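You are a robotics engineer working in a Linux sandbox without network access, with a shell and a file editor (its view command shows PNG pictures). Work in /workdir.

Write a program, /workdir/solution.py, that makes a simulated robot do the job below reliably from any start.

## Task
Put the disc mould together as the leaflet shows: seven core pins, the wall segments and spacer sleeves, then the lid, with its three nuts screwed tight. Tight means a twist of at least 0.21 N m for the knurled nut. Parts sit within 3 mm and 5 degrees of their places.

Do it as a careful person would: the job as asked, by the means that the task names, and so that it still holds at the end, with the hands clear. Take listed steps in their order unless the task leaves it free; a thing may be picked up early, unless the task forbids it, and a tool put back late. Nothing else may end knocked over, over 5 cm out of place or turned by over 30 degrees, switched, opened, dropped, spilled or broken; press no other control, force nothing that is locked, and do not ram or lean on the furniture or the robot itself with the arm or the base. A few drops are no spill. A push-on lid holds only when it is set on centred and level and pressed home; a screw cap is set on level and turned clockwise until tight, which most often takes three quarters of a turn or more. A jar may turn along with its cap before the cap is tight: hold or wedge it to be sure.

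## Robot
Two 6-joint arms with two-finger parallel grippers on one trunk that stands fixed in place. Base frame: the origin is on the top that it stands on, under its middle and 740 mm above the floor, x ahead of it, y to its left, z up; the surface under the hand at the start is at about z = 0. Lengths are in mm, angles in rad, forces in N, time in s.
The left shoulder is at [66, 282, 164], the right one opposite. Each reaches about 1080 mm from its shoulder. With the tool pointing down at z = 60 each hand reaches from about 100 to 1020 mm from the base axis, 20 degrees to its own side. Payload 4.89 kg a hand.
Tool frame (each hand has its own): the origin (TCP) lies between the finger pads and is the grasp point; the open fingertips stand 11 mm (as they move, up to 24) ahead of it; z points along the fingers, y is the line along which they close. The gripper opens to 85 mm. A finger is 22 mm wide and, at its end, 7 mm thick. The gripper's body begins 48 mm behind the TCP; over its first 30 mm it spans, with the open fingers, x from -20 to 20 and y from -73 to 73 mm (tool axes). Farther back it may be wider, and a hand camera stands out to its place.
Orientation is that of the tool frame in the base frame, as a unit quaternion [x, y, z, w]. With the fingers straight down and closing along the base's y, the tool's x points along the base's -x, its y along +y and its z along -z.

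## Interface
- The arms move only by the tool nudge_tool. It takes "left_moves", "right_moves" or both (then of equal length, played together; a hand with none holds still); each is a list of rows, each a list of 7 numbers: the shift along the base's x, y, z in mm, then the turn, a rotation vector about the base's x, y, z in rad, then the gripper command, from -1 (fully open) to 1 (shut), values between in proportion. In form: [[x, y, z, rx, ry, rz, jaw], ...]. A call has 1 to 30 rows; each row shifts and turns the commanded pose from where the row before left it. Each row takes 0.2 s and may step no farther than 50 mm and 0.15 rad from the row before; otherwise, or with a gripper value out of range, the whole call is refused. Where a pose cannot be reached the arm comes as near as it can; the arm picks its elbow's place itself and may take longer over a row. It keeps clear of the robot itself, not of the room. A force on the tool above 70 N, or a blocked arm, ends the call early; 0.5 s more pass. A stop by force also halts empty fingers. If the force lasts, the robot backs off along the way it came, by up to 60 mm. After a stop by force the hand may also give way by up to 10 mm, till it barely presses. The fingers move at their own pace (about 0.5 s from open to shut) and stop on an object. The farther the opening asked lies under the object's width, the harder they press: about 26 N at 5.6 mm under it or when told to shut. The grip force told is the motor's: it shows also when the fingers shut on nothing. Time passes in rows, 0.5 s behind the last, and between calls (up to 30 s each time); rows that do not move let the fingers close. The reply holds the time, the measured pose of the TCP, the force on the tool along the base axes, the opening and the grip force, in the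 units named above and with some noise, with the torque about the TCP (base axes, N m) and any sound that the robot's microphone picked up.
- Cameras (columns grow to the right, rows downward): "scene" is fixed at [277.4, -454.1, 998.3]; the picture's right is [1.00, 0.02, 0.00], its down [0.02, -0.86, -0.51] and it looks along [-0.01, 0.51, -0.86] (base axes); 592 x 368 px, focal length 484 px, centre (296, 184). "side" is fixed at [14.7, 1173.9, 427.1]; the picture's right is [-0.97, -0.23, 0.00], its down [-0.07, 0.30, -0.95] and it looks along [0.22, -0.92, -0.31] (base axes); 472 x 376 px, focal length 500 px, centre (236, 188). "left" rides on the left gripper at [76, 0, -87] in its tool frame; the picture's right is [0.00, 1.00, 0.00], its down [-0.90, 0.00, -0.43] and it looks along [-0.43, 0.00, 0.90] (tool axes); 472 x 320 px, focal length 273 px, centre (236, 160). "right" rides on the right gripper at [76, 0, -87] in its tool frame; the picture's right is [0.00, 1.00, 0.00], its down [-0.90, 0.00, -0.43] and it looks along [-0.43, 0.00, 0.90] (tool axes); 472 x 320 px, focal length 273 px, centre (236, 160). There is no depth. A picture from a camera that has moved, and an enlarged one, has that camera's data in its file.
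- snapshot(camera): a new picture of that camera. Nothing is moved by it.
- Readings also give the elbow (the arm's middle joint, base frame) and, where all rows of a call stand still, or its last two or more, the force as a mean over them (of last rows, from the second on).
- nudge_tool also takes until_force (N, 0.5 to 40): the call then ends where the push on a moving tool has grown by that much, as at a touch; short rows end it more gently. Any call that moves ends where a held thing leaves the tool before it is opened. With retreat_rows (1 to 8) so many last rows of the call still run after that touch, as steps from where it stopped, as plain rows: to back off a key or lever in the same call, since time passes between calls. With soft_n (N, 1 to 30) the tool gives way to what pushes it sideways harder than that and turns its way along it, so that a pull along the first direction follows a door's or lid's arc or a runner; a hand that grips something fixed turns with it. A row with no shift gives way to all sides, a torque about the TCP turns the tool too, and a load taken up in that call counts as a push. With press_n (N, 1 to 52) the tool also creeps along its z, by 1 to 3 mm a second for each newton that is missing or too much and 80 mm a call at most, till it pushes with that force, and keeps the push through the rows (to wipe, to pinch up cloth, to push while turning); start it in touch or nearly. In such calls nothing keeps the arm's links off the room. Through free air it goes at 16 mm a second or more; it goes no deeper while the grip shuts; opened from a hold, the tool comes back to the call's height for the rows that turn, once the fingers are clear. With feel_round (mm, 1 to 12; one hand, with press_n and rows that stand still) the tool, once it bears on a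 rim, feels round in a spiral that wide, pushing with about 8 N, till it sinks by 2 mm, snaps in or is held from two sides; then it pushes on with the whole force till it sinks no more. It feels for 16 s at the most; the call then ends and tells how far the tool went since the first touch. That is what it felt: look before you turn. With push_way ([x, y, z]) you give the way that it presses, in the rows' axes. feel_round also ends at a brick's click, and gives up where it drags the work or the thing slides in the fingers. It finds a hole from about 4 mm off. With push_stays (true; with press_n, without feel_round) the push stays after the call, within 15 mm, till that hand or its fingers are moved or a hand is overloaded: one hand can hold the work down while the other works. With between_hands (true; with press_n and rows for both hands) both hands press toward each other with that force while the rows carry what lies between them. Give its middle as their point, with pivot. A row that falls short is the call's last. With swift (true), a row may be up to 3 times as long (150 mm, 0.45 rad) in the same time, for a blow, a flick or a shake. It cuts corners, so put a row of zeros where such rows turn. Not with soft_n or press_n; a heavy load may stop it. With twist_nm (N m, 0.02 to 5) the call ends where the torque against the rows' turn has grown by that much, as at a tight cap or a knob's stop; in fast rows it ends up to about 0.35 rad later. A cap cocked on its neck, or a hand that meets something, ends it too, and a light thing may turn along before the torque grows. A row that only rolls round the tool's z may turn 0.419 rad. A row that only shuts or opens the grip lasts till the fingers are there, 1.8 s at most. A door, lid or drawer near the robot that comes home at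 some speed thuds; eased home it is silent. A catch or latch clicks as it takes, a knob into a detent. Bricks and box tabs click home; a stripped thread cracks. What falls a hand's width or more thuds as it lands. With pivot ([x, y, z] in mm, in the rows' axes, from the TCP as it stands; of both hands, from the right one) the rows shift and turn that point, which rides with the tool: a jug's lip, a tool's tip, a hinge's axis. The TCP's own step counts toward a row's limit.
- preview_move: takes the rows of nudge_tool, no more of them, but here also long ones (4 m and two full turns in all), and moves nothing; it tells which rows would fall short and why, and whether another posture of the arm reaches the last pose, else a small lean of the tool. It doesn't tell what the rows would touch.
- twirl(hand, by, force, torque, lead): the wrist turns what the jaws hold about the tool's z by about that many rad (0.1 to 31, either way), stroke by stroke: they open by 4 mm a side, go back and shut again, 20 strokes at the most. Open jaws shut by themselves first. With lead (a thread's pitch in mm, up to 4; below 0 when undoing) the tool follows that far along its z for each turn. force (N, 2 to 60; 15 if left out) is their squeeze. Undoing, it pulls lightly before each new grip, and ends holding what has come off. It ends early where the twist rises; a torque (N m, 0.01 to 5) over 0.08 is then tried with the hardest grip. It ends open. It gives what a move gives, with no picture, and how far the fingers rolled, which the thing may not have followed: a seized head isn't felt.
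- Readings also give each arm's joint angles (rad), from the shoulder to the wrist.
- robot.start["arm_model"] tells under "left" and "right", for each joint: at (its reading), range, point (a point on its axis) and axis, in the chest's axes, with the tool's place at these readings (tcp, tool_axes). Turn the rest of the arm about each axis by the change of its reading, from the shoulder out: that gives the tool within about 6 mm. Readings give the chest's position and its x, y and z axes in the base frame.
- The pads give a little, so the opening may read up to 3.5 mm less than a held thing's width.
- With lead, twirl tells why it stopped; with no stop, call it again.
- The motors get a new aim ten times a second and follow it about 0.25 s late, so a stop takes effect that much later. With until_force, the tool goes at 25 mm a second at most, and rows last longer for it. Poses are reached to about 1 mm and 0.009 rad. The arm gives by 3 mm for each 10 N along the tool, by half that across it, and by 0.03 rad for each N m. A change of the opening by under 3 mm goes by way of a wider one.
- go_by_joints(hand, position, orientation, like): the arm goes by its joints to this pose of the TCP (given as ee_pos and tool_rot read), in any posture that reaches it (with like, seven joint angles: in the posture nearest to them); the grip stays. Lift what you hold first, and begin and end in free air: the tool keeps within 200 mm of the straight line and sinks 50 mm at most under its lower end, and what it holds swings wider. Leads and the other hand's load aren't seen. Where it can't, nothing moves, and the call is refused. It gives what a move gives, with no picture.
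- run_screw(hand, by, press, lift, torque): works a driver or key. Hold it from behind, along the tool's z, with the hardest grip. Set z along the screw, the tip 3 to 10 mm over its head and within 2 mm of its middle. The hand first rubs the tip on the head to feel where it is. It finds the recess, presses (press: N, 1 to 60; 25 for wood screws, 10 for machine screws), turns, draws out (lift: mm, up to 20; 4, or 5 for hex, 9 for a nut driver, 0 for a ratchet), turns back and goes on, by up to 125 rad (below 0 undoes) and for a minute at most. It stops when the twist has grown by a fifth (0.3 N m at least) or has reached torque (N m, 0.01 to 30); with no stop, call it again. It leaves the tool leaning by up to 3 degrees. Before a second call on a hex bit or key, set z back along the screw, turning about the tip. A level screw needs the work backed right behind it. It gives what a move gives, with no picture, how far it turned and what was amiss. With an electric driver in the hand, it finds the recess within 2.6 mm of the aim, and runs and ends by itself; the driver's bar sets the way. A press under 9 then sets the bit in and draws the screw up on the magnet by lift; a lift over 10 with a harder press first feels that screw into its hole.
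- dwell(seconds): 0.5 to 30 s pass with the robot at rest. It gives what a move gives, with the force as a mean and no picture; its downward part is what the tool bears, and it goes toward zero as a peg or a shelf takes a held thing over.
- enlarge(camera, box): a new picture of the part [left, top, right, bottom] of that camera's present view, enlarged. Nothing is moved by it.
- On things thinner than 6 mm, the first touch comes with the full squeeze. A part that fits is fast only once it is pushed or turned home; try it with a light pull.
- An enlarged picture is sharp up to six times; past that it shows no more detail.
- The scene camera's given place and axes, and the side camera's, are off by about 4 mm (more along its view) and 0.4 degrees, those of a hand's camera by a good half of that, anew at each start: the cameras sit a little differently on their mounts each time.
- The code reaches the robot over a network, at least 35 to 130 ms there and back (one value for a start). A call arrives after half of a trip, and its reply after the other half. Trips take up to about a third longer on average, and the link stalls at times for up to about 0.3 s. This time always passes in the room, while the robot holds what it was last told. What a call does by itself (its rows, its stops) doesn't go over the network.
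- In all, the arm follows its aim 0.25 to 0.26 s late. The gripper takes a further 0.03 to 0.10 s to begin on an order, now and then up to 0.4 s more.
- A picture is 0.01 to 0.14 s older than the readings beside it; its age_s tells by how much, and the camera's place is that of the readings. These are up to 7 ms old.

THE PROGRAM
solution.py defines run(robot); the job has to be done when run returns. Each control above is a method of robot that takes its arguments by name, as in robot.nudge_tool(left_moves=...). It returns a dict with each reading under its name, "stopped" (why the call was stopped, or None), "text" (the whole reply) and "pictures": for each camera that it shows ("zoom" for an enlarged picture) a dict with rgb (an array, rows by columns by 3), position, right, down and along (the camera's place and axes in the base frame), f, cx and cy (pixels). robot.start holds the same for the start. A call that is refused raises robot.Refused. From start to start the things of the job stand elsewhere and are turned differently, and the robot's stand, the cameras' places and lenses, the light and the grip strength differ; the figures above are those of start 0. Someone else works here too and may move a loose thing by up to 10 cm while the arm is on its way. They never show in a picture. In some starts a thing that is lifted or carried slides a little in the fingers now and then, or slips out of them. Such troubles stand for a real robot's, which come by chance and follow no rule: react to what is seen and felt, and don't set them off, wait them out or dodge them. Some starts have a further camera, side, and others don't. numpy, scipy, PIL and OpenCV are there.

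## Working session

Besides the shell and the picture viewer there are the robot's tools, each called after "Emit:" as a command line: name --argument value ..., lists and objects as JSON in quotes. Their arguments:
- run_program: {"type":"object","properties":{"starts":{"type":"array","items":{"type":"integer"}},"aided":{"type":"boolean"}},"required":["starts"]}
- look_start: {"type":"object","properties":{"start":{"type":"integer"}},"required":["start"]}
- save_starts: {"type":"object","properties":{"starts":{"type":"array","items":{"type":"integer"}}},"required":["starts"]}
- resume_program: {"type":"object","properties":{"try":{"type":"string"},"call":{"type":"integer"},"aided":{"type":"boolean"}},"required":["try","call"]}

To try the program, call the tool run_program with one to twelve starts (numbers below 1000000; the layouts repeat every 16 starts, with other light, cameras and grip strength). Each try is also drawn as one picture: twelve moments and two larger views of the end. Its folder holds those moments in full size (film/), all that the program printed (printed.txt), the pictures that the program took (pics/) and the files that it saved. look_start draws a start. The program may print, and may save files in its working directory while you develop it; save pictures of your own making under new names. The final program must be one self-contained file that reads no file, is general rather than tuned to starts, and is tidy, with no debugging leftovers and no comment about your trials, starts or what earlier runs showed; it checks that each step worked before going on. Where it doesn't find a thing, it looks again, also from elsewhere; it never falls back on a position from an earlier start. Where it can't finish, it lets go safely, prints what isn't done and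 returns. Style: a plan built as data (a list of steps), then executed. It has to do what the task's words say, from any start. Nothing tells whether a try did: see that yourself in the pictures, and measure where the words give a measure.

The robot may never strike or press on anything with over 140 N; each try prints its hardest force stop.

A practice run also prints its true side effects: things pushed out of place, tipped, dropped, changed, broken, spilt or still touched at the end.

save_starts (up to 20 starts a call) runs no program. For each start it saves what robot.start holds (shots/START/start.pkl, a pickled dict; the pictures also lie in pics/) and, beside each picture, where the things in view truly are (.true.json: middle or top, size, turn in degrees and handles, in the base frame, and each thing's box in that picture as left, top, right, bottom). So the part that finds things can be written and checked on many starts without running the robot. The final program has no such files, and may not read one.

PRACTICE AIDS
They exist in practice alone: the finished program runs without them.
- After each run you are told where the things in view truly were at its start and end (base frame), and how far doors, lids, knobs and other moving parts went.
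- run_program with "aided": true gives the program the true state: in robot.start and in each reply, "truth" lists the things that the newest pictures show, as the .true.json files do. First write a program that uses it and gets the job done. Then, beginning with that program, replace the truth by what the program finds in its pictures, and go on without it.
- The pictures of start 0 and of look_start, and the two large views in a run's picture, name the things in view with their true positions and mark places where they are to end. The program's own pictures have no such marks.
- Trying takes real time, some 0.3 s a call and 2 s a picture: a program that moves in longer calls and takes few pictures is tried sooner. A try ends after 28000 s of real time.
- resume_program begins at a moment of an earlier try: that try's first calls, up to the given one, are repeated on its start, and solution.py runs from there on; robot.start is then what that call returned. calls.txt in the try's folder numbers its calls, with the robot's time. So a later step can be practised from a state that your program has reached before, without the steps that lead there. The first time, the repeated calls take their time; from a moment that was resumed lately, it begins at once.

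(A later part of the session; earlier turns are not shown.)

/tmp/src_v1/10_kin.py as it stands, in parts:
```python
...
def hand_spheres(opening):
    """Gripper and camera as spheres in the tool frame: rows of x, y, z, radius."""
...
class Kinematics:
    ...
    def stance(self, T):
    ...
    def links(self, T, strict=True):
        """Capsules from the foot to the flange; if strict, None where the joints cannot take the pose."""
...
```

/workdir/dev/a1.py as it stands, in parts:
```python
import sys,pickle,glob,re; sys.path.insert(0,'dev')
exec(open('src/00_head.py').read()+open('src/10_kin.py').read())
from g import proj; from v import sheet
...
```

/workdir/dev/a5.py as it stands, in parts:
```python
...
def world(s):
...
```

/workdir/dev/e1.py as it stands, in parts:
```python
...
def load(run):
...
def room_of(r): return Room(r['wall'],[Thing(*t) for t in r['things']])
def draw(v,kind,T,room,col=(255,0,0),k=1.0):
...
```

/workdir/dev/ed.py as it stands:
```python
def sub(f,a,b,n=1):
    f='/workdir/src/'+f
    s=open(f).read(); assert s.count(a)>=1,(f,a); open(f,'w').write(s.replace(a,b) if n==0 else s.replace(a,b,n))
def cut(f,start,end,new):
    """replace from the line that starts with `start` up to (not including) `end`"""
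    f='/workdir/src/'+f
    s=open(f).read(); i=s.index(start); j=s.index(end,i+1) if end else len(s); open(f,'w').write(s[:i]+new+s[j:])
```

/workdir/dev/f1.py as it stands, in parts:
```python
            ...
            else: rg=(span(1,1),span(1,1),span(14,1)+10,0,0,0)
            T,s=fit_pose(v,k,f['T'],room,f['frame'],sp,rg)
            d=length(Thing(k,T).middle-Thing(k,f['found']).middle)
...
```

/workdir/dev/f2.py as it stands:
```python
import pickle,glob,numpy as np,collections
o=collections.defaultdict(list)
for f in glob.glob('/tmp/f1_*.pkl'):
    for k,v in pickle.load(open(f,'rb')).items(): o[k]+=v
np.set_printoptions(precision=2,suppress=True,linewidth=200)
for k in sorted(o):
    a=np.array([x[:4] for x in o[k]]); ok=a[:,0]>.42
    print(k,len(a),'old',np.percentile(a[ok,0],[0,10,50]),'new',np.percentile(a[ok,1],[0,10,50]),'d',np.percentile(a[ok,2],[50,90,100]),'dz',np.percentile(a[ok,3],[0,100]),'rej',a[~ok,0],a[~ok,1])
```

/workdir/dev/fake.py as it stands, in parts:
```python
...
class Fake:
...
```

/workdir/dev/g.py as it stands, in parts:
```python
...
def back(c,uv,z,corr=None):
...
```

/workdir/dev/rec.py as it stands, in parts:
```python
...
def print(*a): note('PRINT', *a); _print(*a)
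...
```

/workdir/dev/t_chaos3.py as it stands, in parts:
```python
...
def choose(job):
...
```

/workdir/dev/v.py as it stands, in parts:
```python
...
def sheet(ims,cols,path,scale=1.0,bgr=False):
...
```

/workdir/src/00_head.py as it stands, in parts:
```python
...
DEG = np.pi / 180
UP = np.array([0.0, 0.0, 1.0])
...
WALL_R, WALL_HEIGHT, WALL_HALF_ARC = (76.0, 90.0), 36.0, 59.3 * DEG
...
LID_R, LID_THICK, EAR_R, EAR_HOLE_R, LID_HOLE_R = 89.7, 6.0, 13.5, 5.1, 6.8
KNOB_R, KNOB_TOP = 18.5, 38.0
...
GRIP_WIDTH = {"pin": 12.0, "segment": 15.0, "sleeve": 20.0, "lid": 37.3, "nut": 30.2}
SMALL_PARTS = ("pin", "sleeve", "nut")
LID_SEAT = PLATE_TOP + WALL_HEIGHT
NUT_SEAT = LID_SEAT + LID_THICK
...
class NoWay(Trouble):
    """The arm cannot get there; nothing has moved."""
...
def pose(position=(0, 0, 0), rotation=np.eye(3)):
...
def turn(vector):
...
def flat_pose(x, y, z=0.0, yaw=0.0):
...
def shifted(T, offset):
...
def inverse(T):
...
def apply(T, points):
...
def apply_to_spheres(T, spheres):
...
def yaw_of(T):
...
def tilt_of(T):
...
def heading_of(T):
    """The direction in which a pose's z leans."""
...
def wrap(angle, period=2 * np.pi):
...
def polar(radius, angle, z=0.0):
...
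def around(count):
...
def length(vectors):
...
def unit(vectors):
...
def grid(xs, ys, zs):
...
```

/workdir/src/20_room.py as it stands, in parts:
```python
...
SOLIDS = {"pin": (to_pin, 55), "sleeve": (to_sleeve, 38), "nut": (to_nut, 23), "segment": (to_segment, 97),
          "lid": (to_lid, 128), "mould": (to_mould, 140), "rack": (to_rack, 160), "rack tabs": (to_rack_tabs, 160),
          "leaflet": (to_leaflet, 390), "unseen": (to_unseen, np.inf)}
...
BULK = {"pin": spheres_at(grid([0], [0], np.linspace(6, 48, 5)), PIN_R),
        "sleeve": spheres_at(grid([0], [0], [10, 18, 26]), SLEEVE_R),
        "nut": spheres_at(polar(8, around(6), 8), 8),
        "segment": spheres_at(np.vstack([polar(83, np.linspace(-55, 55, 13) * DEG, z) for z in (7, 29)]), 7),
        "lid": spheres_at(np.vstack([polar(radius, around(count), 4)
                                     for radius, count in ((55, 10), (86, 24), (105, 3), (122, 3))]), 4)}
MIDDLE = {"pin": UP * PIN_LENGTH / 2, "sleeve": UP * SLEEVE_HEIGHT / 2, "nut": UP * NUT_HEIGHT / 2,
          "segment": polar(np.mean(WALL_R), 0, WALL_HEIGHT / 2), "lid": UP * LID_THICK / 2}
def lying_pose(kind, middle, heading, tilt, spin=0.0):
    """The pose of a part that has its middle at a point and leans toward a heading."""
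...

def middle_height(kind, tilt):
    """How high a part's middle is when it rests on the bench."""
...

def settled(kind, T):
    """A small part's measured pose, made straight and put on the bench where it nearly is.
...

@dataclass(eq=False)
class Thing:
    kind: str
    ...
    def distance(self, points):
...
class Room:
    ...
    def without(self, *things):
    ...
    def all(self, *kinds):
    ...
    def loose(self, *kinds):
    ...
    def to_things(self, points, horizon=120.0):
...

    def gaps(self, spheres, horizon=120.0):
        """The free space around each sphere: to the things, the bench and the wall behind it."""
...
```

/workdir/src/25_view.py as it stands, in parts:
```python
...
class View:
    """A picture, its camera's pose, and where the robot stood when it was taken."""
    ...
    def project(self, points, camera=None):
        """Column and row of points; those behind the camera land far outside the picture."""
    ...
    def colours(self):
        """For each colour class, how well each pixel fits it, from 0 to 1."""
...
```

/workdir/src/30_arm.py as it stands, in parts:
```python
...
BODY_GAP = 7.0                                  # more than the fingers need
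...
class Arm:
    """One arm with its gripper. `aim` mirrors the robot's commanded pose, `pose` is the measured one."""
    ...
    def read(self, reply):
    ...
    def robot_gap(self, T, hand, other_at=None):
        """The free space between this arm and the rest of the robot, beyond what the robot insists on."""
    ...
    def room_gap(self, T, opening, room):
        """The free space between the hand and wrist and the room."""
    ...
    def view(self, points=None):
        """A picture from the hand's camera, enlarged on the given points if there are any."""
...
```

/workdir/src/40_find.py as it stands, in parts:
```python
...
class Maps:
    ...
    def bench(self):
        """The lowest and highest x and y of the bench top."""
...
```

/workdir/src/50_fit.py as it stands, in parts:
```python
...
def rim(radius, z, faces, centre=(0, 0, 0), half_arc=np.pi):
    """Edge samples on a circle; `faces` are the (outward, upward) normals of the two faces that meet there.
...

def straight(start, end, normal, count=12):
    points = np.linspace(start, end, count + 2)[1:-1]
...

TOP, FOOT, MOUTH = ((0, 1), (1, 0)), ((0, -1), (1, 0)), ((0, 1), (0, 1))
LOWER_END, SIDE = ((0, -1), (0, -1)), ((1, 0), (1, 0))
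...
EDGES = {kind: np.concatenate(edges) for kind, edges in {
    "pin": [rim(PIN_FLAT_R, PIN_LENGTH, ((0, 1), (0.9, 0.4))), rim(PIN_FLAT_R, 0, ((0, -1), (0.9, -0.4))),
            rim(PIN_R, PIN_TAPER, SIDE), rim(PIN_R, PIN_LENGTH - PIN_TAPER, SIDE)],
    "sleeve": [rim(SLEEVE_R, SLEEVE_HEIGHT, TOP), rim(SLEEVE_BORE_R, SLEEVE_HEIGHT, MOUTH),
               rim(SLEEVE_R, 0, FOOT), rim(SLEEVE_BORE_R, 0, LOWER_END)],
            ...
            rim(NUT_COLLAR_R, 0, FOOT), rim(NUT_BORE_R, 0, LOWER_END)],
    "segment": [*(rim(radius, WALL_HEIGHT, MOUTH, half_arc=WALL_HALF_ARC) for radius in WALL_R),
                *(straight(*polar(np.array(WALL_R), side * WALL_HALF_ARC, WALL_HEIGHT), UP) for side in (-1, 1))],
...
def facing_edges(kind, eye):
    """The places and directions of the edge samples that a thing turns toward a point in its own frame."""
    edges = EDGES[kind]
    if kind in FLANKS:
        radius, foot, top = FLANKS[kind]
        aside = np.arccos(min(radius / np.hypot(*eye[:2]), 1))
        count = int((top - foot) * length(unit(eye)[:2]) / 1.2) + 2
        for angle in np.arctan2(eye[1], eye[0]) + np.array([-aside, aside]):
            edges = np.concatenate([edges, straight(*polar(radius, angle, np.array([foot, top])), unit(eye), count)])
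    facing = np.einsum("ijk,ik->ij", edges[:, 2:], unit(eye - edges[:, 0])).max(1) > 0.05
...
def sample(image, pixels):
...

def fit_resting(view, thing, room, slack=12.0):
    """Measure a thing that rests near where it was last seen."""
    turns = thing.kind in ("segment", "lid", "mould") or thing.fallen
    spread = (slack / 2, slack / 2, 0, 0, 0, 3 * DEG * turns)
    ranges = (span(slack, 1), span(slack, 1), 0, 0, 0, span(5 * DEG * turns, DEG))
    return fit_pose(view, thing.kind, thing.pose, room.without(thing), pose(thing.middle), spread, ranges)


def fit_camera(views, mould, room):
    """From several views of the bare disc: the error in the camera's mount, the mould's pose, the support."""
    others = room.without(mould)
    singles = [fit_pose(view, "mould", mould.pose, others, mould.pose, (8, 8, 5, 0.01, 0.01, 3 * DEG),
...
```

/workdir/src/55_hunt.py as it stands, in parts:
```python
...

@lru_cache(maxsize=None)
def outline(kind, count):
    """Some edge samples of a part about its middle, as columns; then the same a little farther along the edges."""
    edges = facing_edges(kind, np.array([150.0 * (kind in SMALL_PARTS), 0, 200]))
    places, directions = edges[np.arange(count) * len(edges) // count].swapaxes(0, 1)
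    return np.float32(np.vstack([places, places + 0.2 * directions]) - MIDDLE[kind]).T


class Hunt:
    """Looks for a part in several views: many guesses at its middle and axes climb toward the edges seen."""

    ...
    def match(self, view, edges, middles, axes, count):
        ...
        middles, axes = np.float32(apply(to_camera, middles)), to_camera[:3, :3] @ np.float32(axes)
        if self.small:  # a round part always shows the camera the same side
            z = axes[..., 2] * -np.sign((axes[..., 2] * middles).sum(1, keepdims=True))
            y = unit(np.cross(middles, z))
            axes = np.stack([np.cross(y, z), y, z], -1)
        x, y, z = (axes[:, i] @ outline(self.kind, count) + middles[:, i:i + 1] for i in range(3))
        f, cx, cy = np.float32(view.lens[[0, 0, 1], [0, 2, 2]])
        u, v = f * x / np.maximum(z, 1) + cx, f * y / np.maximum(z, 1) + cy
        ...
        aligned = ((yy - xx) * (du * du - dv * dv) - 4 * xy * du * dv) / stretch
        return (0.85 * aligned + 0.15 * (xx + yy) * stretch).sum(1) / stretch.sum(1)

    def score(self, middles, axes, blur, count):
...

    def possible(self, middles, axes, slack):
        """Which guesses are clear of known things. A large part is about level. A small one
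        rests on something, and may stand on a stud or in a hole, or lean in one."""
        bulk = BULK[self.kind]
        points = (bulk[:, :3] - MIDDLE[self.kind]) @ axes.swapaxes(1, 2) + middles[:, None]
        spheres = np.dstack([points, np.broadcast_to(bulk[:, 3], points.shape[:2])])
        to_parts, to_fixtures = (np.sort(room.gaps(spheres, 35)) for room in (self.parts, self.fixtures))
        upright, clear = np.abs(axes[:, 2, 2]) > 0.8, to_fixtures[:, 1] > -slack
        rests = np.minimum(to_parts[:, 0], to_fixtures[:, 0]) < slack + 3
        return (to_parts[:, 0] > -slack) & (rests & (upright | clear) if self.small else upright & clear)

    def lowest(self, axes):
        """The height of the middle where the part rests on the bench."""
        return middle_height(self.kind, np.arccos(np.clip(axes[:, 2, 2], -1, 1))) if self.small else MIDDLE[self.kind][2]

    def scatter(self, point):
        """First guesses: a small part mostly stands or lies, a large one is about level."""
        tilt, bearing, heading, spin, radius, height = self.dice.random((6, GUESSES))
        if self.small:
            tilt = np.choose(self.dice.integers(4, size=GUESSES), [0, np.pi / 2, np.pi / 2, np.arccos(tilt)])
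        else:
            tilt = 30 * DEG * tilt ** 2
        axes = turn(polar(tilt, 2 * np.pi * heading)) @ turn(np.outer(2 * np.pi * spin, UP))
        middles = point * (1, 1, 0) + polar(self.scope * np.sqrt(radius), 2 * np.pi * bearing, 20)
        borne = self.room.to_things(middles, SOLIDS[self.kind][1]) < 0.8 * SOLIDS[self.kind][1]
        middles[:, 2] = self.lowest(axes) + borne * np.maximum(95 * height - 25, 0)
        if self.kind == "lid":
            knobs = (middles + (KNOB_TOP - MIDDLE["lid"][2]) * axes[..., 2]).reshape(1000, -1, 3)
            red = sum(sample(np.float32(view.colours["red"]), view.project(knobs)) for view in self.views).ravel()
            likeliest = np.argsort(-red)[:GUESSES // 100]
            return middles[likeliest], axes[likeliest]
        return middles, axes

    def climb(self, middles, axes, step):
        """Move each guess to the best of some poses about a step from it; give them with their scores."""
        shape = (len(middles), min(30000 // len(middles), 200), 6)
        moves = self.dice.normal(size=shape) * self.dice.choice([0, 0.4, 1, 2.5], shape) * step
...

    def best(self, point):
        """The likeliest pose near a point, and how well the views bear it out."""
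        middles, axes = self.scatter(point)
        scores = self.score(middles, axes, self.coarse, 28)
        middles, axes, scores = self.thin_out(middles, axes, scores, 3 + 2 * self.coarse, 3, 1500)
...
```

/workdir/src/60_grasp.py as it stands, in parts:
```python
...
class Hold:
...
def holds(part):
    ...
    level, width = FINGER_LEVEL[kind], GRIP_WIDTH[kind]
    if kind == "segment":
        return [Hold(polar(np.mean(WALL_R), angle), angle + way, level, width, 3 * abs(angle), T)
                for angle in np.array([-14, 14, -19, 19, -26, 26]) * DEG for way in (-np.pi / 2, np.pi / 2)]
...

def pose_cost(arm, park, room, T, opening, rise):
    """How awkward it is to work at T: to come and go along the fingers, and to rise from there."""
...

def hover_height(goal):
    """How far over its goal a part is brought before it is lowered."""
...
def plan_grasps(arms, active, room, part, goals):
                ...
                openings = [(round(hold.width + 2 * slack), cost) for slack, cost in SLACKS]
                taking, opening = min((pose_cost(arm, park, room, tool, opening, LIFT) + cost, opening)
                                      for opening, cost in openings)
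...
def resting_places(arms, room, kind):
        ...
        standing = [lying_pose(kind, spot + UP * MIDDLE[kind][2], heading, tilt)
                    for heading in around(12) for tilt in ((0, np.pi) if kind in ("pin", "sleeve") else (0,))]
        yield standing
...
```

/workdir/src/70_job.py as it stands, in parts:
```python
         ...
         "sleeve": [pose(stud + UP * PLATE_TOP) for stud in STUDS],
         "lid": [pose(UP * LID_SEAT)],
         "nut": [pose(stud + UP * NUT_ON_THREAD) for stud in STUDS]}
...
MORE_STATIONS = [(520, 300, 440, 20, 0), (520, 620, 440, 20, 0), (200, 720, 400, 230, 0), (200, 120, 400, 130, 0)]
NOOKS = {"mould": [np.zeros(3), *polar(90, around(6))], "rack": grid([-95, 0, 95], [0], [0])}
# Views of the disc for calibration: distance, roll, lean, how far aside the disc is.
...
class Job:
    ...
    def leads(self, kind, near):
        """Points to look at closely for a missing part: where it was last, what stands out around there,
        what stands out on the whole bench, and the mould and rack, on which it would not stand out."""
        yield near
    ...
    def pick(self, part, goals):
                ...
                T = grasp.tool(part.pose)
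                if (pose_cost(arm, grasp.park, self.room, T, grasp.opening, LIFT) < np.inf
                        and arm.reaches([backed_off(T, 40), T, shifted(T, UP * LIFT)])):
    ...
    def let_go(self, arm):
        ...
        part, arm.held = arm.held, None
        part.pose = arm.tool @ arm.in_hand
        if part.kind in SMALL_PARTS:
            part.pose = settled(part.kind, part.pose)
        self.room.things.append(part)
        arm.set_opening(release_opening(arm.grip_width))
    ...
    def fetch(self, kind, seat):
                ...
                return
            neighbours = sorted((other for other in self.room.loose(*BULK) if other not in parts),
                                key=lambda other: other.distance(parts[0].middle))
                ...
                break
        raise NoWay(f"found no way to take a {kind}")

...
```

```bash
cd /workdir/dev; cp -r ../src ../old/src_v3; python - <<'EOF'
from ed import *
# --- settle on any floor
cut('20_room.py','def settled(kind, T):','@dataclass(eq=False)\nclass Thing','''def settled(kind, T, room):
    """A part's measured pose, made straight and put on what is under it where it nearly is.
    Both ends of a pin, sleeve or segment are alike; the lower one counts as its foot."""
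    if kind in TWO_ENDED and T[2, 2] < 0:
        T = T @ overturn(kind)
    middle, heading, tilt = apply(T, MIDDLE[kind]), heading_of(T), tilt_of(T)
    if kind not in SMALL_PARTS:
        return flat_pose(*T[:2, 3], 0, yaw_of(T)) if tilt < 3 * DEG and middle[2] < MIDDLE[kind][2] + 6 else T
    askew = wrap(tilt, np.pi / 2)
    if abs(askew) < (3 if kind == "pin" and tilt < 1 else 10) * DEG:
        tilt -= askew
    resting = room.floor_under(middle) + middle_height(kind, tilt)
    middle[2] = resting if abs(middle[2] - resting) < 3.5 else max(middle[2], middle_height(kind, tilt))
    return lying_pose(kind, middle, heading, tilt)


''')
sub('20_room.py','def middle_height(','''def overturn(kind):
    """The change of a part's pose that swaps its ends."""
    return pose(2 * MIDDLE[kind] * UP, turn((np.pi, 0, 0)))


def middle_height(''')
sub('00_head.py','SMALL_PARTS = ("pin", "sleeve", "nut")\n','SMALL_PARTS, TWO_ENDED = ("pin", "sleeve", "nut"), ("pin", "sleeve", "segment")\n')
sub('20_room.py','    def gaps(self','''    def floor_under(self, point):
        """The height of the first surface straight under a point."""
        heights = np.arange(0, point[2], 0.1)
        return heights[self.to_things(point * (1, 1, 0) + np.outer(heights, UP), 1) < 0].max(initial=0)

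    def gaps(self''')
sub('70_job.py','''        part.pose = arm.tool @ arm.in_hand
        if part.kind in SMALL_PARTS:
            part.pose = settled(part.kind, part.pose)
''','''        part.pose = settled(part.kind, arm.tool @ arm.in_hand, self.room)
''')
# --- all edges of a segment
cut('50_fit.py','def straight(','TOP, FOOT','''def straight(start, end, faces, count=12):
    points = np.linspace(start, end, count + 2)[1:-1]
    return np.stack(np.broadcast_arrays(points, unit(points[1] - points[0]), *faces), 1)


def segment_edges():
    for (radius, outward), (z, upward) in product(zip(WALL_R, (-1, 1)), ((0, -1), (WALL_HEIGHT, 1))):
        yield rim(radius, z, ((0, upward), (outward, 0)), half_arc=WALL_HALF_ARC)
    for angle in (-WALL_HALF_ARC, WALL_HALF_ARC):
        end_face = polar(np.sign(angle), angle + np.pi / 2)
        for z, upward in ((0, -1), (WALL_HEIGHT, 1)):
            yield straight(*polar(np.array(WALL_R), angle, z), (upward * UP, end_face), 8)
        for radius, outward in zip(WALL_R, (-1, 1)):
            yield straight(*polar(radius, angle, np.array([0, WALL_HEIGHT])), (polar(outward, angle), end_face))


''')
cut('50_fit.py','    "segment": [*(rim','    "lid": [','''    "segment": list(segment_edges()),
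''')
sub('50_fit.py','np.array([foot, top])), unit(eye), count)])','np.array([foot, top])), [unit(eye)] * 2, count)])')
# --- hunt
cut('55_hunt.py','@lru_cache(maxsize=None)\ndef outline','class Hunt:','''@lru_cache(maxsize=None)
def outline(kind, count):
    """Some edge samples of a part about its middle, as columns, followed by the same a little farther
    along the edges; and for a large part the normals of the faces that meet there."""
    edges = facing_edges(kind, np.array([150.0, 0, 200])) if kind in SMALL_PARTS else EDGES[kind]
    places, directions, *normals = edges[np.arange(count) * len(edges) // count].swapaxes(0, 1)
    return np.float32(np.vstack([places, places + 0.2 * directions]) - MIDDLE[kind]).T, np.float32(normals)


''')
sub('55_hunt.py','''        x, y, z = (axes[:, i] @ outline(self.kind, count) + middles[:, i:i + 1] for i in range(3))
''','''        points, normals = outline(self.kind, count)
        x, y, z = (axes[:, i] @ points + middles[:, i:i + 1] for i in range(3))
''')
sub('55_hunt.py','''        return (0.85 * aligned + 0.15 * (xx + yy) * stretch).sum(1) / stretch.sum(1)
''','''        eye = -np.einsum("ij,ijk->ik", unit(middles), axes)
        shown = self.small or np.maximum(eye @ normals[0].T, eye @ normals[1].T) > 0.05
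        return ((0.85 * aligned + 0.15 * (xx + yy) * stretch) * shown).sum(1) / ((stretch * shown).sum(1) + 1e-6)
''')
cut('55_hunt.py','    def possible(self','    def climb(','''    def possible(self, middles, axes, slack):
        """Which guesses are clear of known things and rest on something.
        A small part may stand on a stud or in a hole, or lean in one."""
        bulk = BULK[self.kind]
        points = (bulk[:, :3] - MIDDLE[self.kind]) @ axes.swapaxes(1, 2) + middles[:, None]
        spheres = np.dstack([points, np.broadcast_to(bulk[:, 3], points.shape[:2])])
        to_parts, to_fixtures = (np.sort(room.gaps(spheres, 35)) for room in (self.parts, self.fixtures))
        clear = (to_fixtures[:, 1] > -slack) | (np.abs(axes[:, 2, 2]) > 0.8) & self.small
        rests = np.minimum(to_parts[:, 0], to_fixtures[:, 0]) < slack + (20 if self.kind == "lid" else 3)
        return (to_parts[:, 0] > -slack) & clear & rests

    def lowest(self, axes):
        """The height of the middle where the part rests on the bench."""
        if self.small:
            return middle_height(self.kind, np.arccos(np.clip(axes[:, 2, 2], -1, 1)))
        return -(np.float32(axes[:, 2]) @ outline(self.kind, 60)[0]).min(1) + LID_THICK * (self.kind == "lid")

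    def scatter(self, point):
        """First guesses. A small part mostly stands or lies; a large one is about level, or a segment on its back."""
        share, bearing, heading, spin, radius, height = self.dice.random((6, GUESSES))
        level, anyhow = 30 * DEG * share ** 2, np.arccos(share)
        tilts = {"lid": [level], "segment": [level, np.pi / 2, anyhow]}.get(self.kind, [0, np.pi / 2, np.pi / 2, anyhow])
        tilt = np.choose(self.dice.integers(len(tilts), size=GUESSES), tilts)
        spin = np.where(tilt == np.pi / 2, 0.5 * self.dice.normal(size=GUESSES) ** 3 / 2, 2 * np.pi * spin)
        axes = turn(np.outer(2 * np.pi * heading, UP)) @ turn(np.outer(tilt, (0, 1, 0))) @ turn(np.outer(spin, UP))
        middles = point * (1, 1, 0) + polar(self.scope * np.sqrt(radius), 2 * np.pi * bearing, 20)
        borne = self.room.to_things(middles, SOLIDS[self.kind][1]) < 0.8 * SOLIDS[self.kind][1]
        middles[:, 2] = self.lowest(axes) + borne * np.maximum(95 * height - 25, 0)
        if self.kind == "lid":
            knobs = (middles + (KNOB_TOP - MIDDLE["lid"][2]) * axes[..., 2]).reshape(1000, -1, 3)
            red = sum(sample(np.float32(view.colours["red"]), view.project(knobs)) for view in self.views).ravel()
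            likeliest = np.argsort(-red)[:GUESSES // 100]
            return middles[likeliest], axes[likeliest]
        return middles, axes

''')
cut('55_hunt.py','        if self.small:\n            T = settled','    def best(','''        T = settled(self.kind, T, self.room)
        middle = apply(T, MIDDLE[self.kind])
        if self.small and abs(middle[2] - middle_height(self.kind, tilt_of(T)) - self.room.floor_under(middle)) < 1:
            # It rests on a level surface: fit it there, so that its shadow cannot draw it down.
            return fit_around(T, pose(middle), (5, 5, 0, 0, 0, 0.2), (span(4, 1), span(4, 1), 0, 0, 0, span(4 * DEG, 2 * DEG)))
        return T, support

''')
sub('55_hunt.py','self.coarse, 28)','self.coarse, 28 if self.small else 44)')
EOF
cat > h4.py <<'EOF'
from e1 import *
NAME = {'pin': 'core pin', 'segment': 'wall segment', 'sleeve': 'spacer sleeve', 'lid': 'mould lid', 'nut': 'knurled nut'}
C={}
def case(a):
    run,i=a.split(':'); i=int(i); run=run if '_' in run else '020_start'+run
    if run not in C: C.clear(); C[run]=load(run)
    R=C[run]; f=R[i]['free']; rs=R[i-f['n']+1:i+1]
    return [View(**r['view']) for r in rs],f,room_of(R[i]),[t for r in rs for t in r['truth'] or [] if t['name']==NAME[f['kind']]]
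if __name__=='__main__':
  ims=[]
  for a in sys.argv[2:]:
    V,f,room,ts=case(a); k=f['kind']; t0=time.time(); T,s=Hunt(V,k,room).best(f['point'])
    if T is None: print(a,'none'); continue
    m=Thing(k,T).middle; t=min(ts,key=lambda t:length(np.array(t['centre'])-m),default=None)
    print(a,k,f"was {f['support']:.2f} now {s:.2f}",m.round(),f"t{tilt_of(T)/DEG:.0f}",t and (t['centre'],t['tilt']),f'{time.time()-t0:.0f}s',flush=True)
    ims.append(draw(V[1],k,T,room))
  if sys.argv[1]!='-': sheet(ims,3,sys.argv[1],1)
EOF
export OMP_NUM_THREADS=1; python h4.py /tmp/a.png 39:53 39:59 39:135 42:72 42:78 42:100 32:51 32:59 & python h4.py /tmp/b.png 47:51 47:57 47:118 46:89 46:120 46:126 46:129 42:125; wait
```

```text
47:51 segment was 0.39 now 0.70 [ 409. -187.    7.] t89 ([408.0, -186.0, 26.0], 90) 28s
39:53 segment was 0.39 now 0.74 [373. -71.   8.] t90 ([374.0, -73.0, 27.0], 90) 30s
47:57 segment was 0.48 now 0.71 [ 409. -187.    8.] t89 ([408.0, -186.0, 26.0], 90) 23s
39:59 segment was 0.35 now 0.75 [373. -71.   8.] t90 ([374.0, -73.0, 27.0], 90) 22s
47:118 segment was 0.40 now 0.77 [ 410. -186.    7.] t90 ([408.0, -186.0, 26.0], 90) 26s
39:135 segment was 0.35 now 0.74 [373. -70.   7.] t90 ([374.0, -73.0, 27.0], 90) 27s
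42:72 segment was 0.37 now 0.60 [451.   6.  33.] t89 ([449.0, 7.0, 52.0], 90) 22s
46:89 segment was 0.42 now 0.35 [319. 223.  41.] t6 ([412.0, 147.0, 76.0], 43) 23s
46:120 segment was 0.41 now 0.39 [542. 310.  47.] t70 ([444.0, 149.0, 32.0], 0) 22s
42:78 segment was 0.35 now 0.57 [451.   7.  34.] t89 ([449.0, 7.0, 52.0], 90) 23s
42:100 segment was 0.38 now 0.67 [449.   7.  33.] t89 ([449.0, 7.0, 52.0], 90) 17s
46:126 segment was 0.38 now 0.41 [341. 236.  41.] t3 ([412.0, 147.0, 76.0], 43) 20s
46:129 segment was 0.35 now 0.37 [335.  56.  33.] t14 ([412.0, 147.0, 76.0], 43) 14s
32:51 segment was 0.84 now 0.74 [473. 173.  40.] t5 ([455.0, 173.0, 41.0], 6) 17s
42:125 segment was 0.91 now 0.77 [ 363. -465.   18.] t0 ([354.0, -482.0, 18.0], 0) 15s
32:59 segment was 0.77 now 0.70 [451. 139.  43.] t8 ([434.0, 142.0, 41.0], 8) 16s
```

```bash
cd /workdir/dev; python - <<'EOF'
from ed import *
sub('60_grasp.py','''    if kind == "segment":
        return [Hold(polar''','''    if kind == "segment" and part.fallen:
        return [Hold(polar(np.mean(WALL_R), angle), angle + way, 8, width, 2 * abs(angle), T @ flip)
                for angle in np.array([-14, 14, -32, 32, -48, 48]) * DEG for way in (-np.pi / 2, np.pi / 2)
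                for flip in (np.eye(4), overturn(kind))]
    if kind == "segment":
        return [Hold(polar''')
sub('60_grasp.py','if kind in ("pin", "sleeve") else (0,))]','if kind in TWO_ENDED else (0,))]')
sub('55_hunt.py','0.5 * self.dice.normal(size=GUESSES) ** 3 / 2','0.25 * self.dice.normal(size=GUESSES) ** 3')
EOF
cat > g4.py <<'EOF'
import os; os.chdir('/workdir')
from a5 import *
from h4 import case
for a in sys.argv[1:]:
    s=int(a.split(':')[0]); V,f,room,ts=case(a); room.bench=world(s%16).bench; kind=f['kind']
    T,sup=Hunt(V,kind,room).best(f['point']); part=Thing(kind,T); room.things.append(part)
    f=Fake(s%16); L,R=Arm(f,'left',room),Arm(f,'right',room); L.other,R.other=R,L; t0=time.time()
    for k,goals in enumerate(resting_places((L,R),room.without(part),kind)):
        g=next(plan_grasps((L,R),R,room,part,goals),None)
        if g: break
    print(a,kind,round(sup,2),part.middle.round(1),k,g and (g.arm.name,g.width,g.opening,round(g.cost,1),apply(inverse(g.in_hand),UP*12).round(),g.tool(T)[:3,2]),round(time.time()-t0),'s',flush=True)
EOF
export OMP_NUM_THREADS=1; python g4.py 39:53 42:72 47:51 & python g4.py 34:44 43:49 37:70 33:157; wait
rm /tmp/f1_*; (python f1.py 015_start32 015_start33 015_start34 015_start35 015_start37 015_start39 &  python f1.py 015_start41 015_start42 015_start43 015_start44 015_start46 015_start47; wait); python f2.py | grep segment
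```

```text
34:44 pin 0.54 [402.9  99.   32.2] 0 ('right', 12.0, 21, np.float64(4.4), array([-11.,   0.,  17.]), array([-0.41,  0.76, -0.5 ])) 5 s
43:49 pin 0.52 [405.9 -94.9  32.2] 0 ('right', 12.0, 30, np.float64(4.5), array([-12.,  -0.,   5.]), array([-0.31,  0.63, -0.71])) 3 s
39:53 segment 0.74 [372.6 -70.7   7.6] 1 None 44 s
37:70 sleeve 0.48 [316.2   3.7  36.2] 2 ('right', np.float64(36.0), 45, np.float64(4.6), array([-6., -8., 18.]), array([ 0.,  0., -1.])) 16 s
33:157 sleeve 0.63 [ 311.1 -161.7   24. ] 0 ('right', 20.0, 38, np.float64(3.2), array([-9., -0.,  0.]), array([-0.57,  0.41, -0.71])) 3 s
42:72 segment 0.6 [450.9   6.4  32.9] 1 None 39 s
47:51 segment 0.7 [ 408.7 -187.     7.3] 1 None 37 s
('height_over', 'segment') 36 old [0.71 0.81 0.9 ] new [0.6  0.74 0.84] d [0.42 1.18 3.02] dz [-1.56  2.52] rej [] []
('measure', 'segment') 42 old [0.69 0.77 0.92] new [0.63 0.69 0.82] d [0.1  0.5  7.27] dz [-0.  0.] rej [] []
('measure_in_hand', 'segment') 36 old [0.58 0.68 0.8 ] new [0.56 0.72 0.81] d [0.59 1.22 1.93] dz [-2.34  0.53] rej [] []
```

```bash
cd /workdir/dev; cat > g5.py <<'EOF'
import os; os.chdir('/workdir')
from a5 import *
room=world(0); f=Fake(0); L,R=Arm(f,'left',room),Arm(f,'right',room); L.other,R.other=R,L
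room.things[:]=room.all('mould','leaflet')
part=Thing('segment',lying_pose('segment',np.array([400,-300,7.]),0.3,np.pi/2)); room.things.append(part)
goals=next(resting_places((R,L),room.without(part),'segment'))
for h in holds(part)[:24:2]:
  for lean in LEANS[3:]:
    T=h.tool(lean)
    if T[2,2]>-.3: continue
    sp=apply_to_spheres(T,hand_spheres(24)); g=room.gaps(sp)-BODY_GAP*(sp[:,3]>12); i=g.argmin()
    print(round(np.arctan2(h.point[1],h.point[0])/DEG),round(lean/DEG),T[:3,2],'gap',g.min().round(1),hand_spheres(24)[i],'z',sp[i,2].round(),R.kinematics.links(T) is not None,pose_cost(R,PARKS[0],room,T,24,25),len(within_wrist(inverse(T)@part.pose,goals)))
EOF
python g5.py
```

```text
-32 -45 [-0.85  0.36 -0.37] gap -10.0 [  8.   43.6 -68.   13. ] z 10.0 True inf 12
-32 -60 [-0.69  0.55 -0.46] gap -3.2 [ 9.   17.   21.68  2.  ] z -1.0 True inf 12
-32 45 [-0.85  0.36 -0.37] gap -10.0 [ -8.  -43.6 -68.   13. ] z 10.0 True inf 12
32 45 [-0.5  -0.78 -0.37] gap -10.0 [ -8.   43.6 -68.   13. ] z 10.0 True inf 12
32 -45 [-0.5  -0.78 -0.37] gap -10.0 [  8.  -43.6 -68.   13. ] z 10.0 True inf 12
32 -60 [-0.26 -0.85 -0.46] gap -3.2 [  9.   -17.    21.68   2.  ] z -1.0 True inf 12
-48 -30 [-0.93  0.06 -0.37] gap -11.5 [ 81.   9. -98.  22.] z 18.0 True inf 12
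-48 -45 [-0.82  0.24 -0.53] gap 3.9 [  9.   -14.    21.68   2.  ] z 35.0 True inf 12
-48 -60 [-0.65  0.41 -0.64] gap 3.7 [  0.   -14.    -2.32   2.  ] z 54.0 True inf 12
-48 30 [-0.93  0.06 -0.37] gap 3.5 [ 9.   14.   -2.32  2.  ] z 55.0 True inf 12
-48 45 [-0.82  0.24 -0.53] gap 3.9 [-9.   14.   21.68  2.  ] z 35.0 True inf 12
48 30 [-0.73 -0.58 -0.37] gap 3.5 [  9.   -14.    -2.32   2.  ] z 55.0 True inf 12
48 45 [-0.54 -0.66 -0.53] gap 3.9 [ -9.   -14.    21.68   2.  ] z 35.0 True inf 12
48 -30 [-0.73 -0.58 -0.37] gap -11.5 [ 81.  -9. -98.  22.] z 18.0 True inf 12
48 -45 [-0.54 -0.66 -0.53] gap 3.9 [ 9.   14.   21.68  2.  ] z 35.0 True inf 12
48 -60 [-0.31 -0.7  -0.64] gap 3.7 [ 0.   14.   -2.32  2.  ] z 54.0 True inf 12
```

```bash
cd /workdir/dev; python - <<'EOF'
from ed import *
cut('60_grasp.py','def pose_cost(','def hover_height','''def pose_cost(arm, park, room, T, opening, rise, part=None):
    """How awkward it is to work at T: to come and go along the fingers, and to rise from there with the part."""
    cost, other_at = 0.0, park_pose(arm.other, park)
    for there, around_it in (*((backed_off(T, back), room) for back in (0, 25, STANDOFF)),
                             (shifted(T, UP * rise), room.without(part))):
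        hand = apply_to_spheres(there, hand_spheres(opening))
        gap = min(arm.room_gap(there, opening, around_it) - LEAST_GAP, arm.robot_gap(there, hand, other_at) / 3)
        cost = max(cost, ease_cost(gap))
        if cost == np.inf:
            break
    return cost + 0.1 * abs(arm.kinematics.stance(T)[5])


''')
sub('60_grasp.py','tool, opening, LIFT) + cost, opening)','tool, opening, LIFT, part) + cost, opening)')
sub('70_job.py','T, grasp.opening, LIFT) < np.inf','T, grasp.opening, LIFT, part) < np.inf')
EOF
export OMP_NUM_THREADS=1; python g4.py 39:53 42:72 & python g4.py 47:51 32:51; wait
cat > f3.py <<'EOF'
import pickle,glob,numpy as np
from e1 import *
o={}
for f in glob.glob('/tmp/f1_*.pkl'):
    for k,v in pickle.load(open(f,'rb')).items(): o.setdefault(k,[]).extend(v)
for x in o['measure','segment']:
    if x[2]>.45: print(x)
EOF
python f3.py
```

```text
47:51 segment 0.7 [ 408.7 -187.     7.3] 0 ('left', 15.0, 33, np.float64(3.7), array([ 55., -62.,  24.]), array([ 0.74,  0.17, -0.65])) 6 s
39:53 segment 0.74 [372.6 -70.7   7.6] 0 ('right', 15.0, 24, np.float64(4.3), array([55., 62., 12.]), array([-0.85,  0.23, -0.47])) 9 s
42:72 segment 0.6 [450.9   6.4  32.9] 0 ('right', 15.0, 33, np.float64(2.7), array([ 55., -62.,  24.]), array([-0.47,  0.7 , -0.54])) 6 s
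32:51 segment 0.74 [472.5 173.   40.3] 0 ('left', 15.0, 33, np.float64(1.7), array([ 81., -20.,  30.]), array([-0.07,  0.06, -1.  ])) 6 s
(0.8423995439527682, 0.8355663627074035, np.float64(0.934489063430352), np.float64(0.0), '015_start43', 55)
(0.9335023429898619, 0.8229941007257295, np.float64(0.502956877294171), np.float64(0.0), '015_start46', 47)
(0.9137625655459614, 0.7483116350636254, np.float64(7.26509492057822), np.float64(0.0), '015_start47', 48)
(0.8809334814985141, 0.7968918166628276, np.float64(0.722641528111525), np.float64(-3.552713678800501e-15), '015_start32', 47)
(0.8302653951202847, 0.6305632965917554, np.float64(0.4535364885937032), np.float64(0.0), '015_start37', 51)
(0.9298751305439257, 0.884133460354188, np.float64(0.5384886311557281), np.float64(0.0), '015_start39', 47)
```

```bash
cd /workdir/dev; cat > /tmp/t.py <<'EOF'
import sys; sys.path.insert(0,'/workdir/dev')
from e1 import *
r=load('015_start47')[48]; f=r['fits'][0]; v=View(**r['view']); room=room_of(r); me=min(room.all('segment'),key=lambda t:length(t.pose[:3,3]-f['T'][:3,3]))
T,s=fit_resting(v,Thing('segment',f['T']),room.without(me))
print(f['T'][:3,3],yaw_of(f['T'])/DEG,f['found'][:3,3],yaw_of(f['found'])/DEG,T[:3,3],yaw_of(T)/DEG,s)
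sheet([draw(v,'segment',X,room.without(me),k=1.5) for X in (f['found'],T)],2,'/tmp/a.png',1)
EOF
python /tmp/t.py
```

```text
[ 312. -291.    0.] 42.0 [ 310.2  -292.02    0.  ] 38.01414633120914 [ 310.16 -292.03    0.  ] 43.019296105768944 0.7483116350636254
```

View /tmp/a.png

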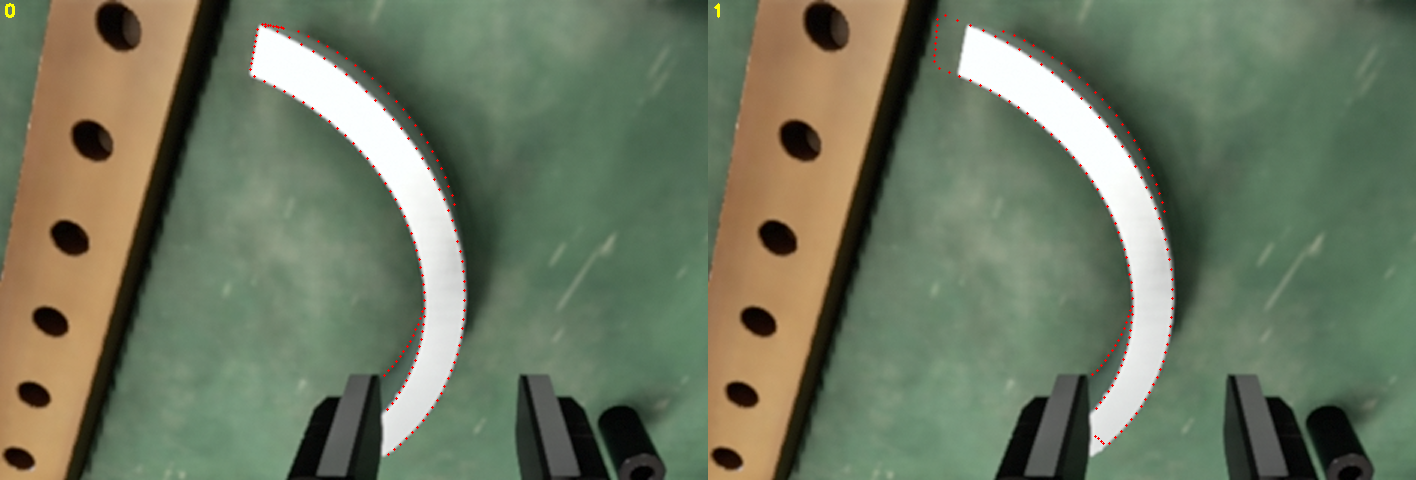

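```bash
cd /workdir/dev; python - <<'EOF'
from ed import *
sub('50_fit.py','(upward * UP, end_face), 8)','(upward * UP, end_face))')
sub('50_fit.py','''    edges = EDGES[kind]
    if kind in FLANKS:''','''    edges = EDGES[kind]
    if kind == "segment" and unit(eye - MIDDLE[kind])[2] > 0.7:  # from above, its shiny flanks look like their surroundings
        edges = edges[edges[:, 0, 2] == WALL_HEIGHT]
    if kind in FLANKS:''')
cut('50_fit.py','def fit_resting','def fit_camera','''def fit_resting(view, thing, room, slack=12.0):
    """Measure a part that rests near where it was last seen; a segment once more along its arc."""
    turns, others = thing.kind not in SMALL_PARTS or thing.fallen, room.without(thing)
    T, support = fit_pose(view, thing.kind, thing.pose, others, pose(thing.middle), (slack / 2, slack / 2, 0, 0, 0, 3 * DEG * turns),
                          (span(slack, 1), span(slack, 1), 0, 0, 0, span(5 * DEG * turns, DEG)))
    if thing.kind == "segment":
        return fit_pose(view, thing.kind, T, others, T, (0.5, 0.5, 0, 0, 0, 15 * DEG), (0, 0, 0, 0, 0, span(8 * DEG, 0.25 * DEG)))
    return T, support


''')
s=open('f1.py').read()
s=s.replace("            T,s=fit_pose(","            T,s=fit_resting(v,Thing(k,f['T']),room) if fn=='measure' else fit_pose(")
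open('f1.py','w').write(s)
EOF
export OMP_NUM_THREADS=1; rm /tmp/f1_*; (python f1.py 015_start32 015_start33 015_start34 015_start35 015_start37 015_start39 &  python f1.py 015_start41 015_start42 015_start43 015_start44 015_start46 015_start47; wait); python f2.py | grep -E 'segment|measure.,'; python f3.py;  python h4.py - 39:53 42:72 32:51 42:78 & python h4.py - 47:51 47:57 42:125 42:100; wait
```

```text
('height_over', 'segment') 36 old [0.71 0.81 0.9 ] new [0.71 0.81 0.9 ] d [0.01 0.09 0.12] dz [-1.93  2.82] rej [] []
('measure', 'lid') 12 old [0.49 0.58 0.75] new [0.51 0.59 0.79] d [0.01 0.01 0.02] dz [0. 0.] rej [] []
('measure', 'nut') 37 old [0.75 0.78 0.83] new [0.75 0.79 0.84] d [0.02 0.07 0.09] dz [0. 0.] rej [] []
('measure', 'pin') 88 old [0.49 0.8  0.84] new [0.49 0.81 0.85] d [0.01 0.05 1.31] dz [0. 0.] rej [] []
('measure', 'segment') 42 old [0.69 0.77 0.92] new [0.69 0.76 0.91] d [0.02 0.06 0.66] dz [-0.  0.] rej [] []
('measure', 'sleeve') 49 old [0.8  0.87 0.92] new [0.81 0.88 0.92] d [0.01 0.02 0.04] dz [0. 0.] rej [] []
('measure_in_hand', 'segment') 36 old [0.58 0.68 0.8 ] new [0.62 0.69 0.8 ] d [0.08 0.62 1.47] dz [-2.16  1.23] rej [] []
(0.8423995439527682, 0.8093384020433931, np.float64(0.6624595606554531), np.float64(0.0), '015_start43', 55)
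47:51 segment was 0.39 now 0.68 [ 409. -187.    7.] t89 ([408.0, -186.0, 26.0], 90) 16s
39:53 segment was 0.39 now 0.72 [373. -71.   8.] t90 ([374.0, -73.0, 27.0], 90) 17s
47:57 segment was 0.48 now 0.70 [ 409. -187.    8.] t89 ([408.0, -186.0, 26.0], 90) 15s
42:72 segment was 0.37 now 0.58 [451.   6.  33.] t90 ([449.0, 7.0, 52.0], 90) 16s
42:125 segment was 0.91 now 0.84 [ 362. -466.   18.] t0 ([354.0, -482.0, 18.0], 0) 15s
32:51 segment was 0.84 now 0.79 [472. 173.  39.] t6 ([455.0, 173.0, 41.0], 6) 16s
42:100 segment was 0.38 now 0.66 [449.   7.  33.] t89 ([449.0, 7.0, 52.0], 90) 18s
42:78 segment was 0.35 now 0.55 [451.   7.  34.] t90 ([449.0, 7.0, 52.0], 90) 17s
```

```bash
cd /workdir/dev; python - <<'EOF'
from ed import *
cut('70_job.py','            neighbours = sorted((other','        raise NoWay(f"found no way','''            bulk = apply(parts[0].pose, BULK[kind][:, :3])
            neighbours = [other for other in self.room.loose(*BULK) if other not in parts and other.distance(bulk).min() < 70]
            neighbours.sort(key=lambda other: other.distance(bulk).min())
            if not any(self.move_aside(part) for part in [part for part in parts if not part.fallen] + neighbours):
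                break
''')
sub('70_job.py','''NOOKS = {"mould": [np.zeros(3), *polar(90, around(6))], "rack": grid([-95, 0, 95], [0], [0])}''',
'''# Places where a small part does not stand out, each in the frame of the thing that it is on or against.
NOOKS = {"mould": [np.zeros(3), *polar(90, around(6))], "rack": grid([-95, 0, 95], [0], [0]),
         "leaflet": grid([-30], [-150, -50, 50, 150], [0])}''')
sub('70_job.py','''what stands out on the whole bench, and the mould and rack, on which it would not stand out."""''','''what stands out on the whole bench, and the nooks."""''')
EOF
export OMP_NUM_THREADS=1; (python h3.py 0 pin,sleeve,nut > /tmp/h0.txt 2>&1; python h3.py 0 segment,lid >> /tmp/h0.txt 2>&1) & (python h3.py 1 pin,sleeve,nut > /tmp/h1.txt 2>&1;  python h3.py 1 segment,lid >> /tmp/h1.txt 2>&1) & 
cd /workdir; cat src/*.py | awk 'length>120{print NR": "length}' | wc -l; python - <<'EOF'
import ast,re,glob
s=''.join(open(f).read() for f in sorted(glob.glob('/workdir/src/*.py')))
t=ast.parse(s); names=set()
for n in ast.walk(t):
    if isinstance(n,(ast.FunctionDef,ast.ClassDef)): names.add(n.name)
    if isinstance(n,ast.Name) and isinstance(n.ctx,ast.Store): names.add(n.id)
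    if isinstance(n,ast.alias): names.add(n.asname or n.name)
    if isinstance(n,ast.Attribute) and isinstance(n.ctx,ast.Store): names.add(n.attr)
print([n for n in names if len(re.findall(r'\b'+n+r'\b',s))<2])
EOF
for f in src/*.py; do awk -v f=$f 'length>120{print f":"NR": "$0}' $f; done
```

```text
29
[]
src/20_room.py:34:     return np.min([*studs, *bolts, ring, to_cylinder(p, PLATE_R, 0, PLATE_TOP), to_cylinder(p, DISC_R, 0, DISC_TOP)], axis=0)
src/20_room.py:159:         return np.min([self.to_things(points, horizon), points[..., 2], self.wall - points[..., 0]], axis=0) - spheres[..., 3]
src/25_view.py:109:         gain = BENCH_COLOUR / np.maximum(np.median(rgb[tint >= min(0.6 * np.percentile(tint, 95), tint.max())], axis=0), 1)
src/30_arm.py:81:         return min(self.robot_gap(T, hand), self.room_gap(T, opening, self.room), self.room.gaps(load).min(initial=np.inf))
src/40_find.py:48:     Look("sleeve", [("not bench", 34, to_sleeve, INSIDE), ("dark", 26, to_sleeve, INSIDE), ("dark", 8, to_sleeve, INSIDE),
src/40_find.py:143:         score = ndimage.gaussian_filter(volume, 7 / CELL) - 1.5 * ndimage.gaussian_filter(volume, np.array([20, 20, 7]) / CELL)
src/50_fit.py:39:     "nut": [rim(NUT_R - 0.3, NUT_HEIGHT, TOP), rim(NUT_BORE_R, NUT_HEIGHT, MOUTH), rim(NUT_R - 0.3, NUT_COLLAR_HEIGHT, FOOT),
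src/50_fit.py:55:     if kind == "segment" and unit(eye - MIDDLE[kind])[2] > 0.7:  # from above, its shiny flanks look like their surroundings
src/50_fit.py:62:             edges = np.concatenate([edges, straight(*polar(radius, angle, np.array([foot, top])), [unit(eye)] * 2, count)])
src/50_fit.py:160:             self.change = least_squares(residuals, self.change / np.maximum(self.spread, 1e-6), max_nfev=15).x * self.spread
src/50_fit.py:193:     T, support = fit_pose(view, thing.kind, thing.pose, others, pose(thing.middle), (slack / 2, slack / 2, 0, 0, 0, 3 * DEG * turns),
src/50_fit.py:196:         return fit_pose(view, thing.kind, T, others, T, (0.5, 0.5, 0, 0, 0, 15 * DEG), (0, 0, 0, 0, 0, span(8 * DEG, 0.25 * DEG)))
src/50_fit.py:205:     views, poses = zip(*[(view, T) for view, (T, support) in zip(views, singles) if support > 0.45] or [(views[0], mould.pose)])
src/55_hunt.py:36:         self.parts = Room(room.wall, [part for part in room.all(*BULK) if self.small or part.placed or part.kind == kind])
src/55_hunt.py:38:         self.new_edges = [view.edges * (1 - (view.robot_mask | view.things_mask(room.all(kind))))[..., None] for view in views]
src/55_hunt.py:91:         tilts = {"lid": [level], "segment": [level, np.pi / 2, anyhow]}.get(self.kind, [0, np.pi / 2, np.pi / 2, anyhow])
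src/55_hunt.py:132:             fit = EdgeFit(self.kind, self.views, self.room, lambda view, change: inverse(view.camera) @ moved(change), spread)
src/55_hunt.py:143:             return fit_around(T, pose(middle), (5, 5, 0, 0, 0, 0.2), (span(4, 1), span(4, 1), 0, 0, 0, span(4 * DEG, 2 * DEG)))
src/55_hunt.py:153:                 middles, axes, scores = self.thin_out(*self.climb(middles, axes, step), 3 + step, 25 / count ** 0.25, round(count))
src/60_grasp.py:86:                 for point in apply(T, np.outer(PINCH_STATIONS[kind], UP)) for yaw in yaws for depth, cost in PINCH_DEPTHS[kind]]
src/60_grasp.py:151:                 grasp = Grasp(arm, park, in_hand, hold.width, opening, least_cost + hold.cost + taking + 0.8 * (arm is not active))
src/60_grasp.py:170:                for hold, lean in product(holds(part), LEANS) if within_wrist(inverse(hold.tool(lean)) @ part.pose, standing)
src/70_job.py:98:                 for score, thing in Maps(views, known).find(kind, STOCK[kind] - len(self.room.all(kind)), self.room.bench):
src/70_job.py:193:         found, support = fit_pose(view, kind, view.tool @ arm.in_hand, self.room, frame, (0.8, 0.4, 2, 0.3 * DEG, tip, spin),
src/70_job.py:202:         for _, view in chain([(arm, arm.view(points))], self.tour(arm, self.stations_around(arm, points.mean(0), 220), points)):
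src/70_job.py:203:             found, support = fit_pose(view, part.kind, seat, self.room.without(part), seat, (0.5, 0.5, 12, free, free, free),
src/70_job.py:313:             neighbours = [other for other in self.room.loose(*BULK) if other not in parts and other.distance(bulk).min() < 70]
src/70_job.py:382:             arm.slide_to_first([backed_off(arm.aim, STANDOFF), shifted(arm.aim, UP * STANDOFF), backed_off(arm.aim, 40)])
src/70_job.py:436:     print("Not done: " + ", ".join(step.aim for step in steps) if steps else "The mould is together and its nuts are tight.")
```

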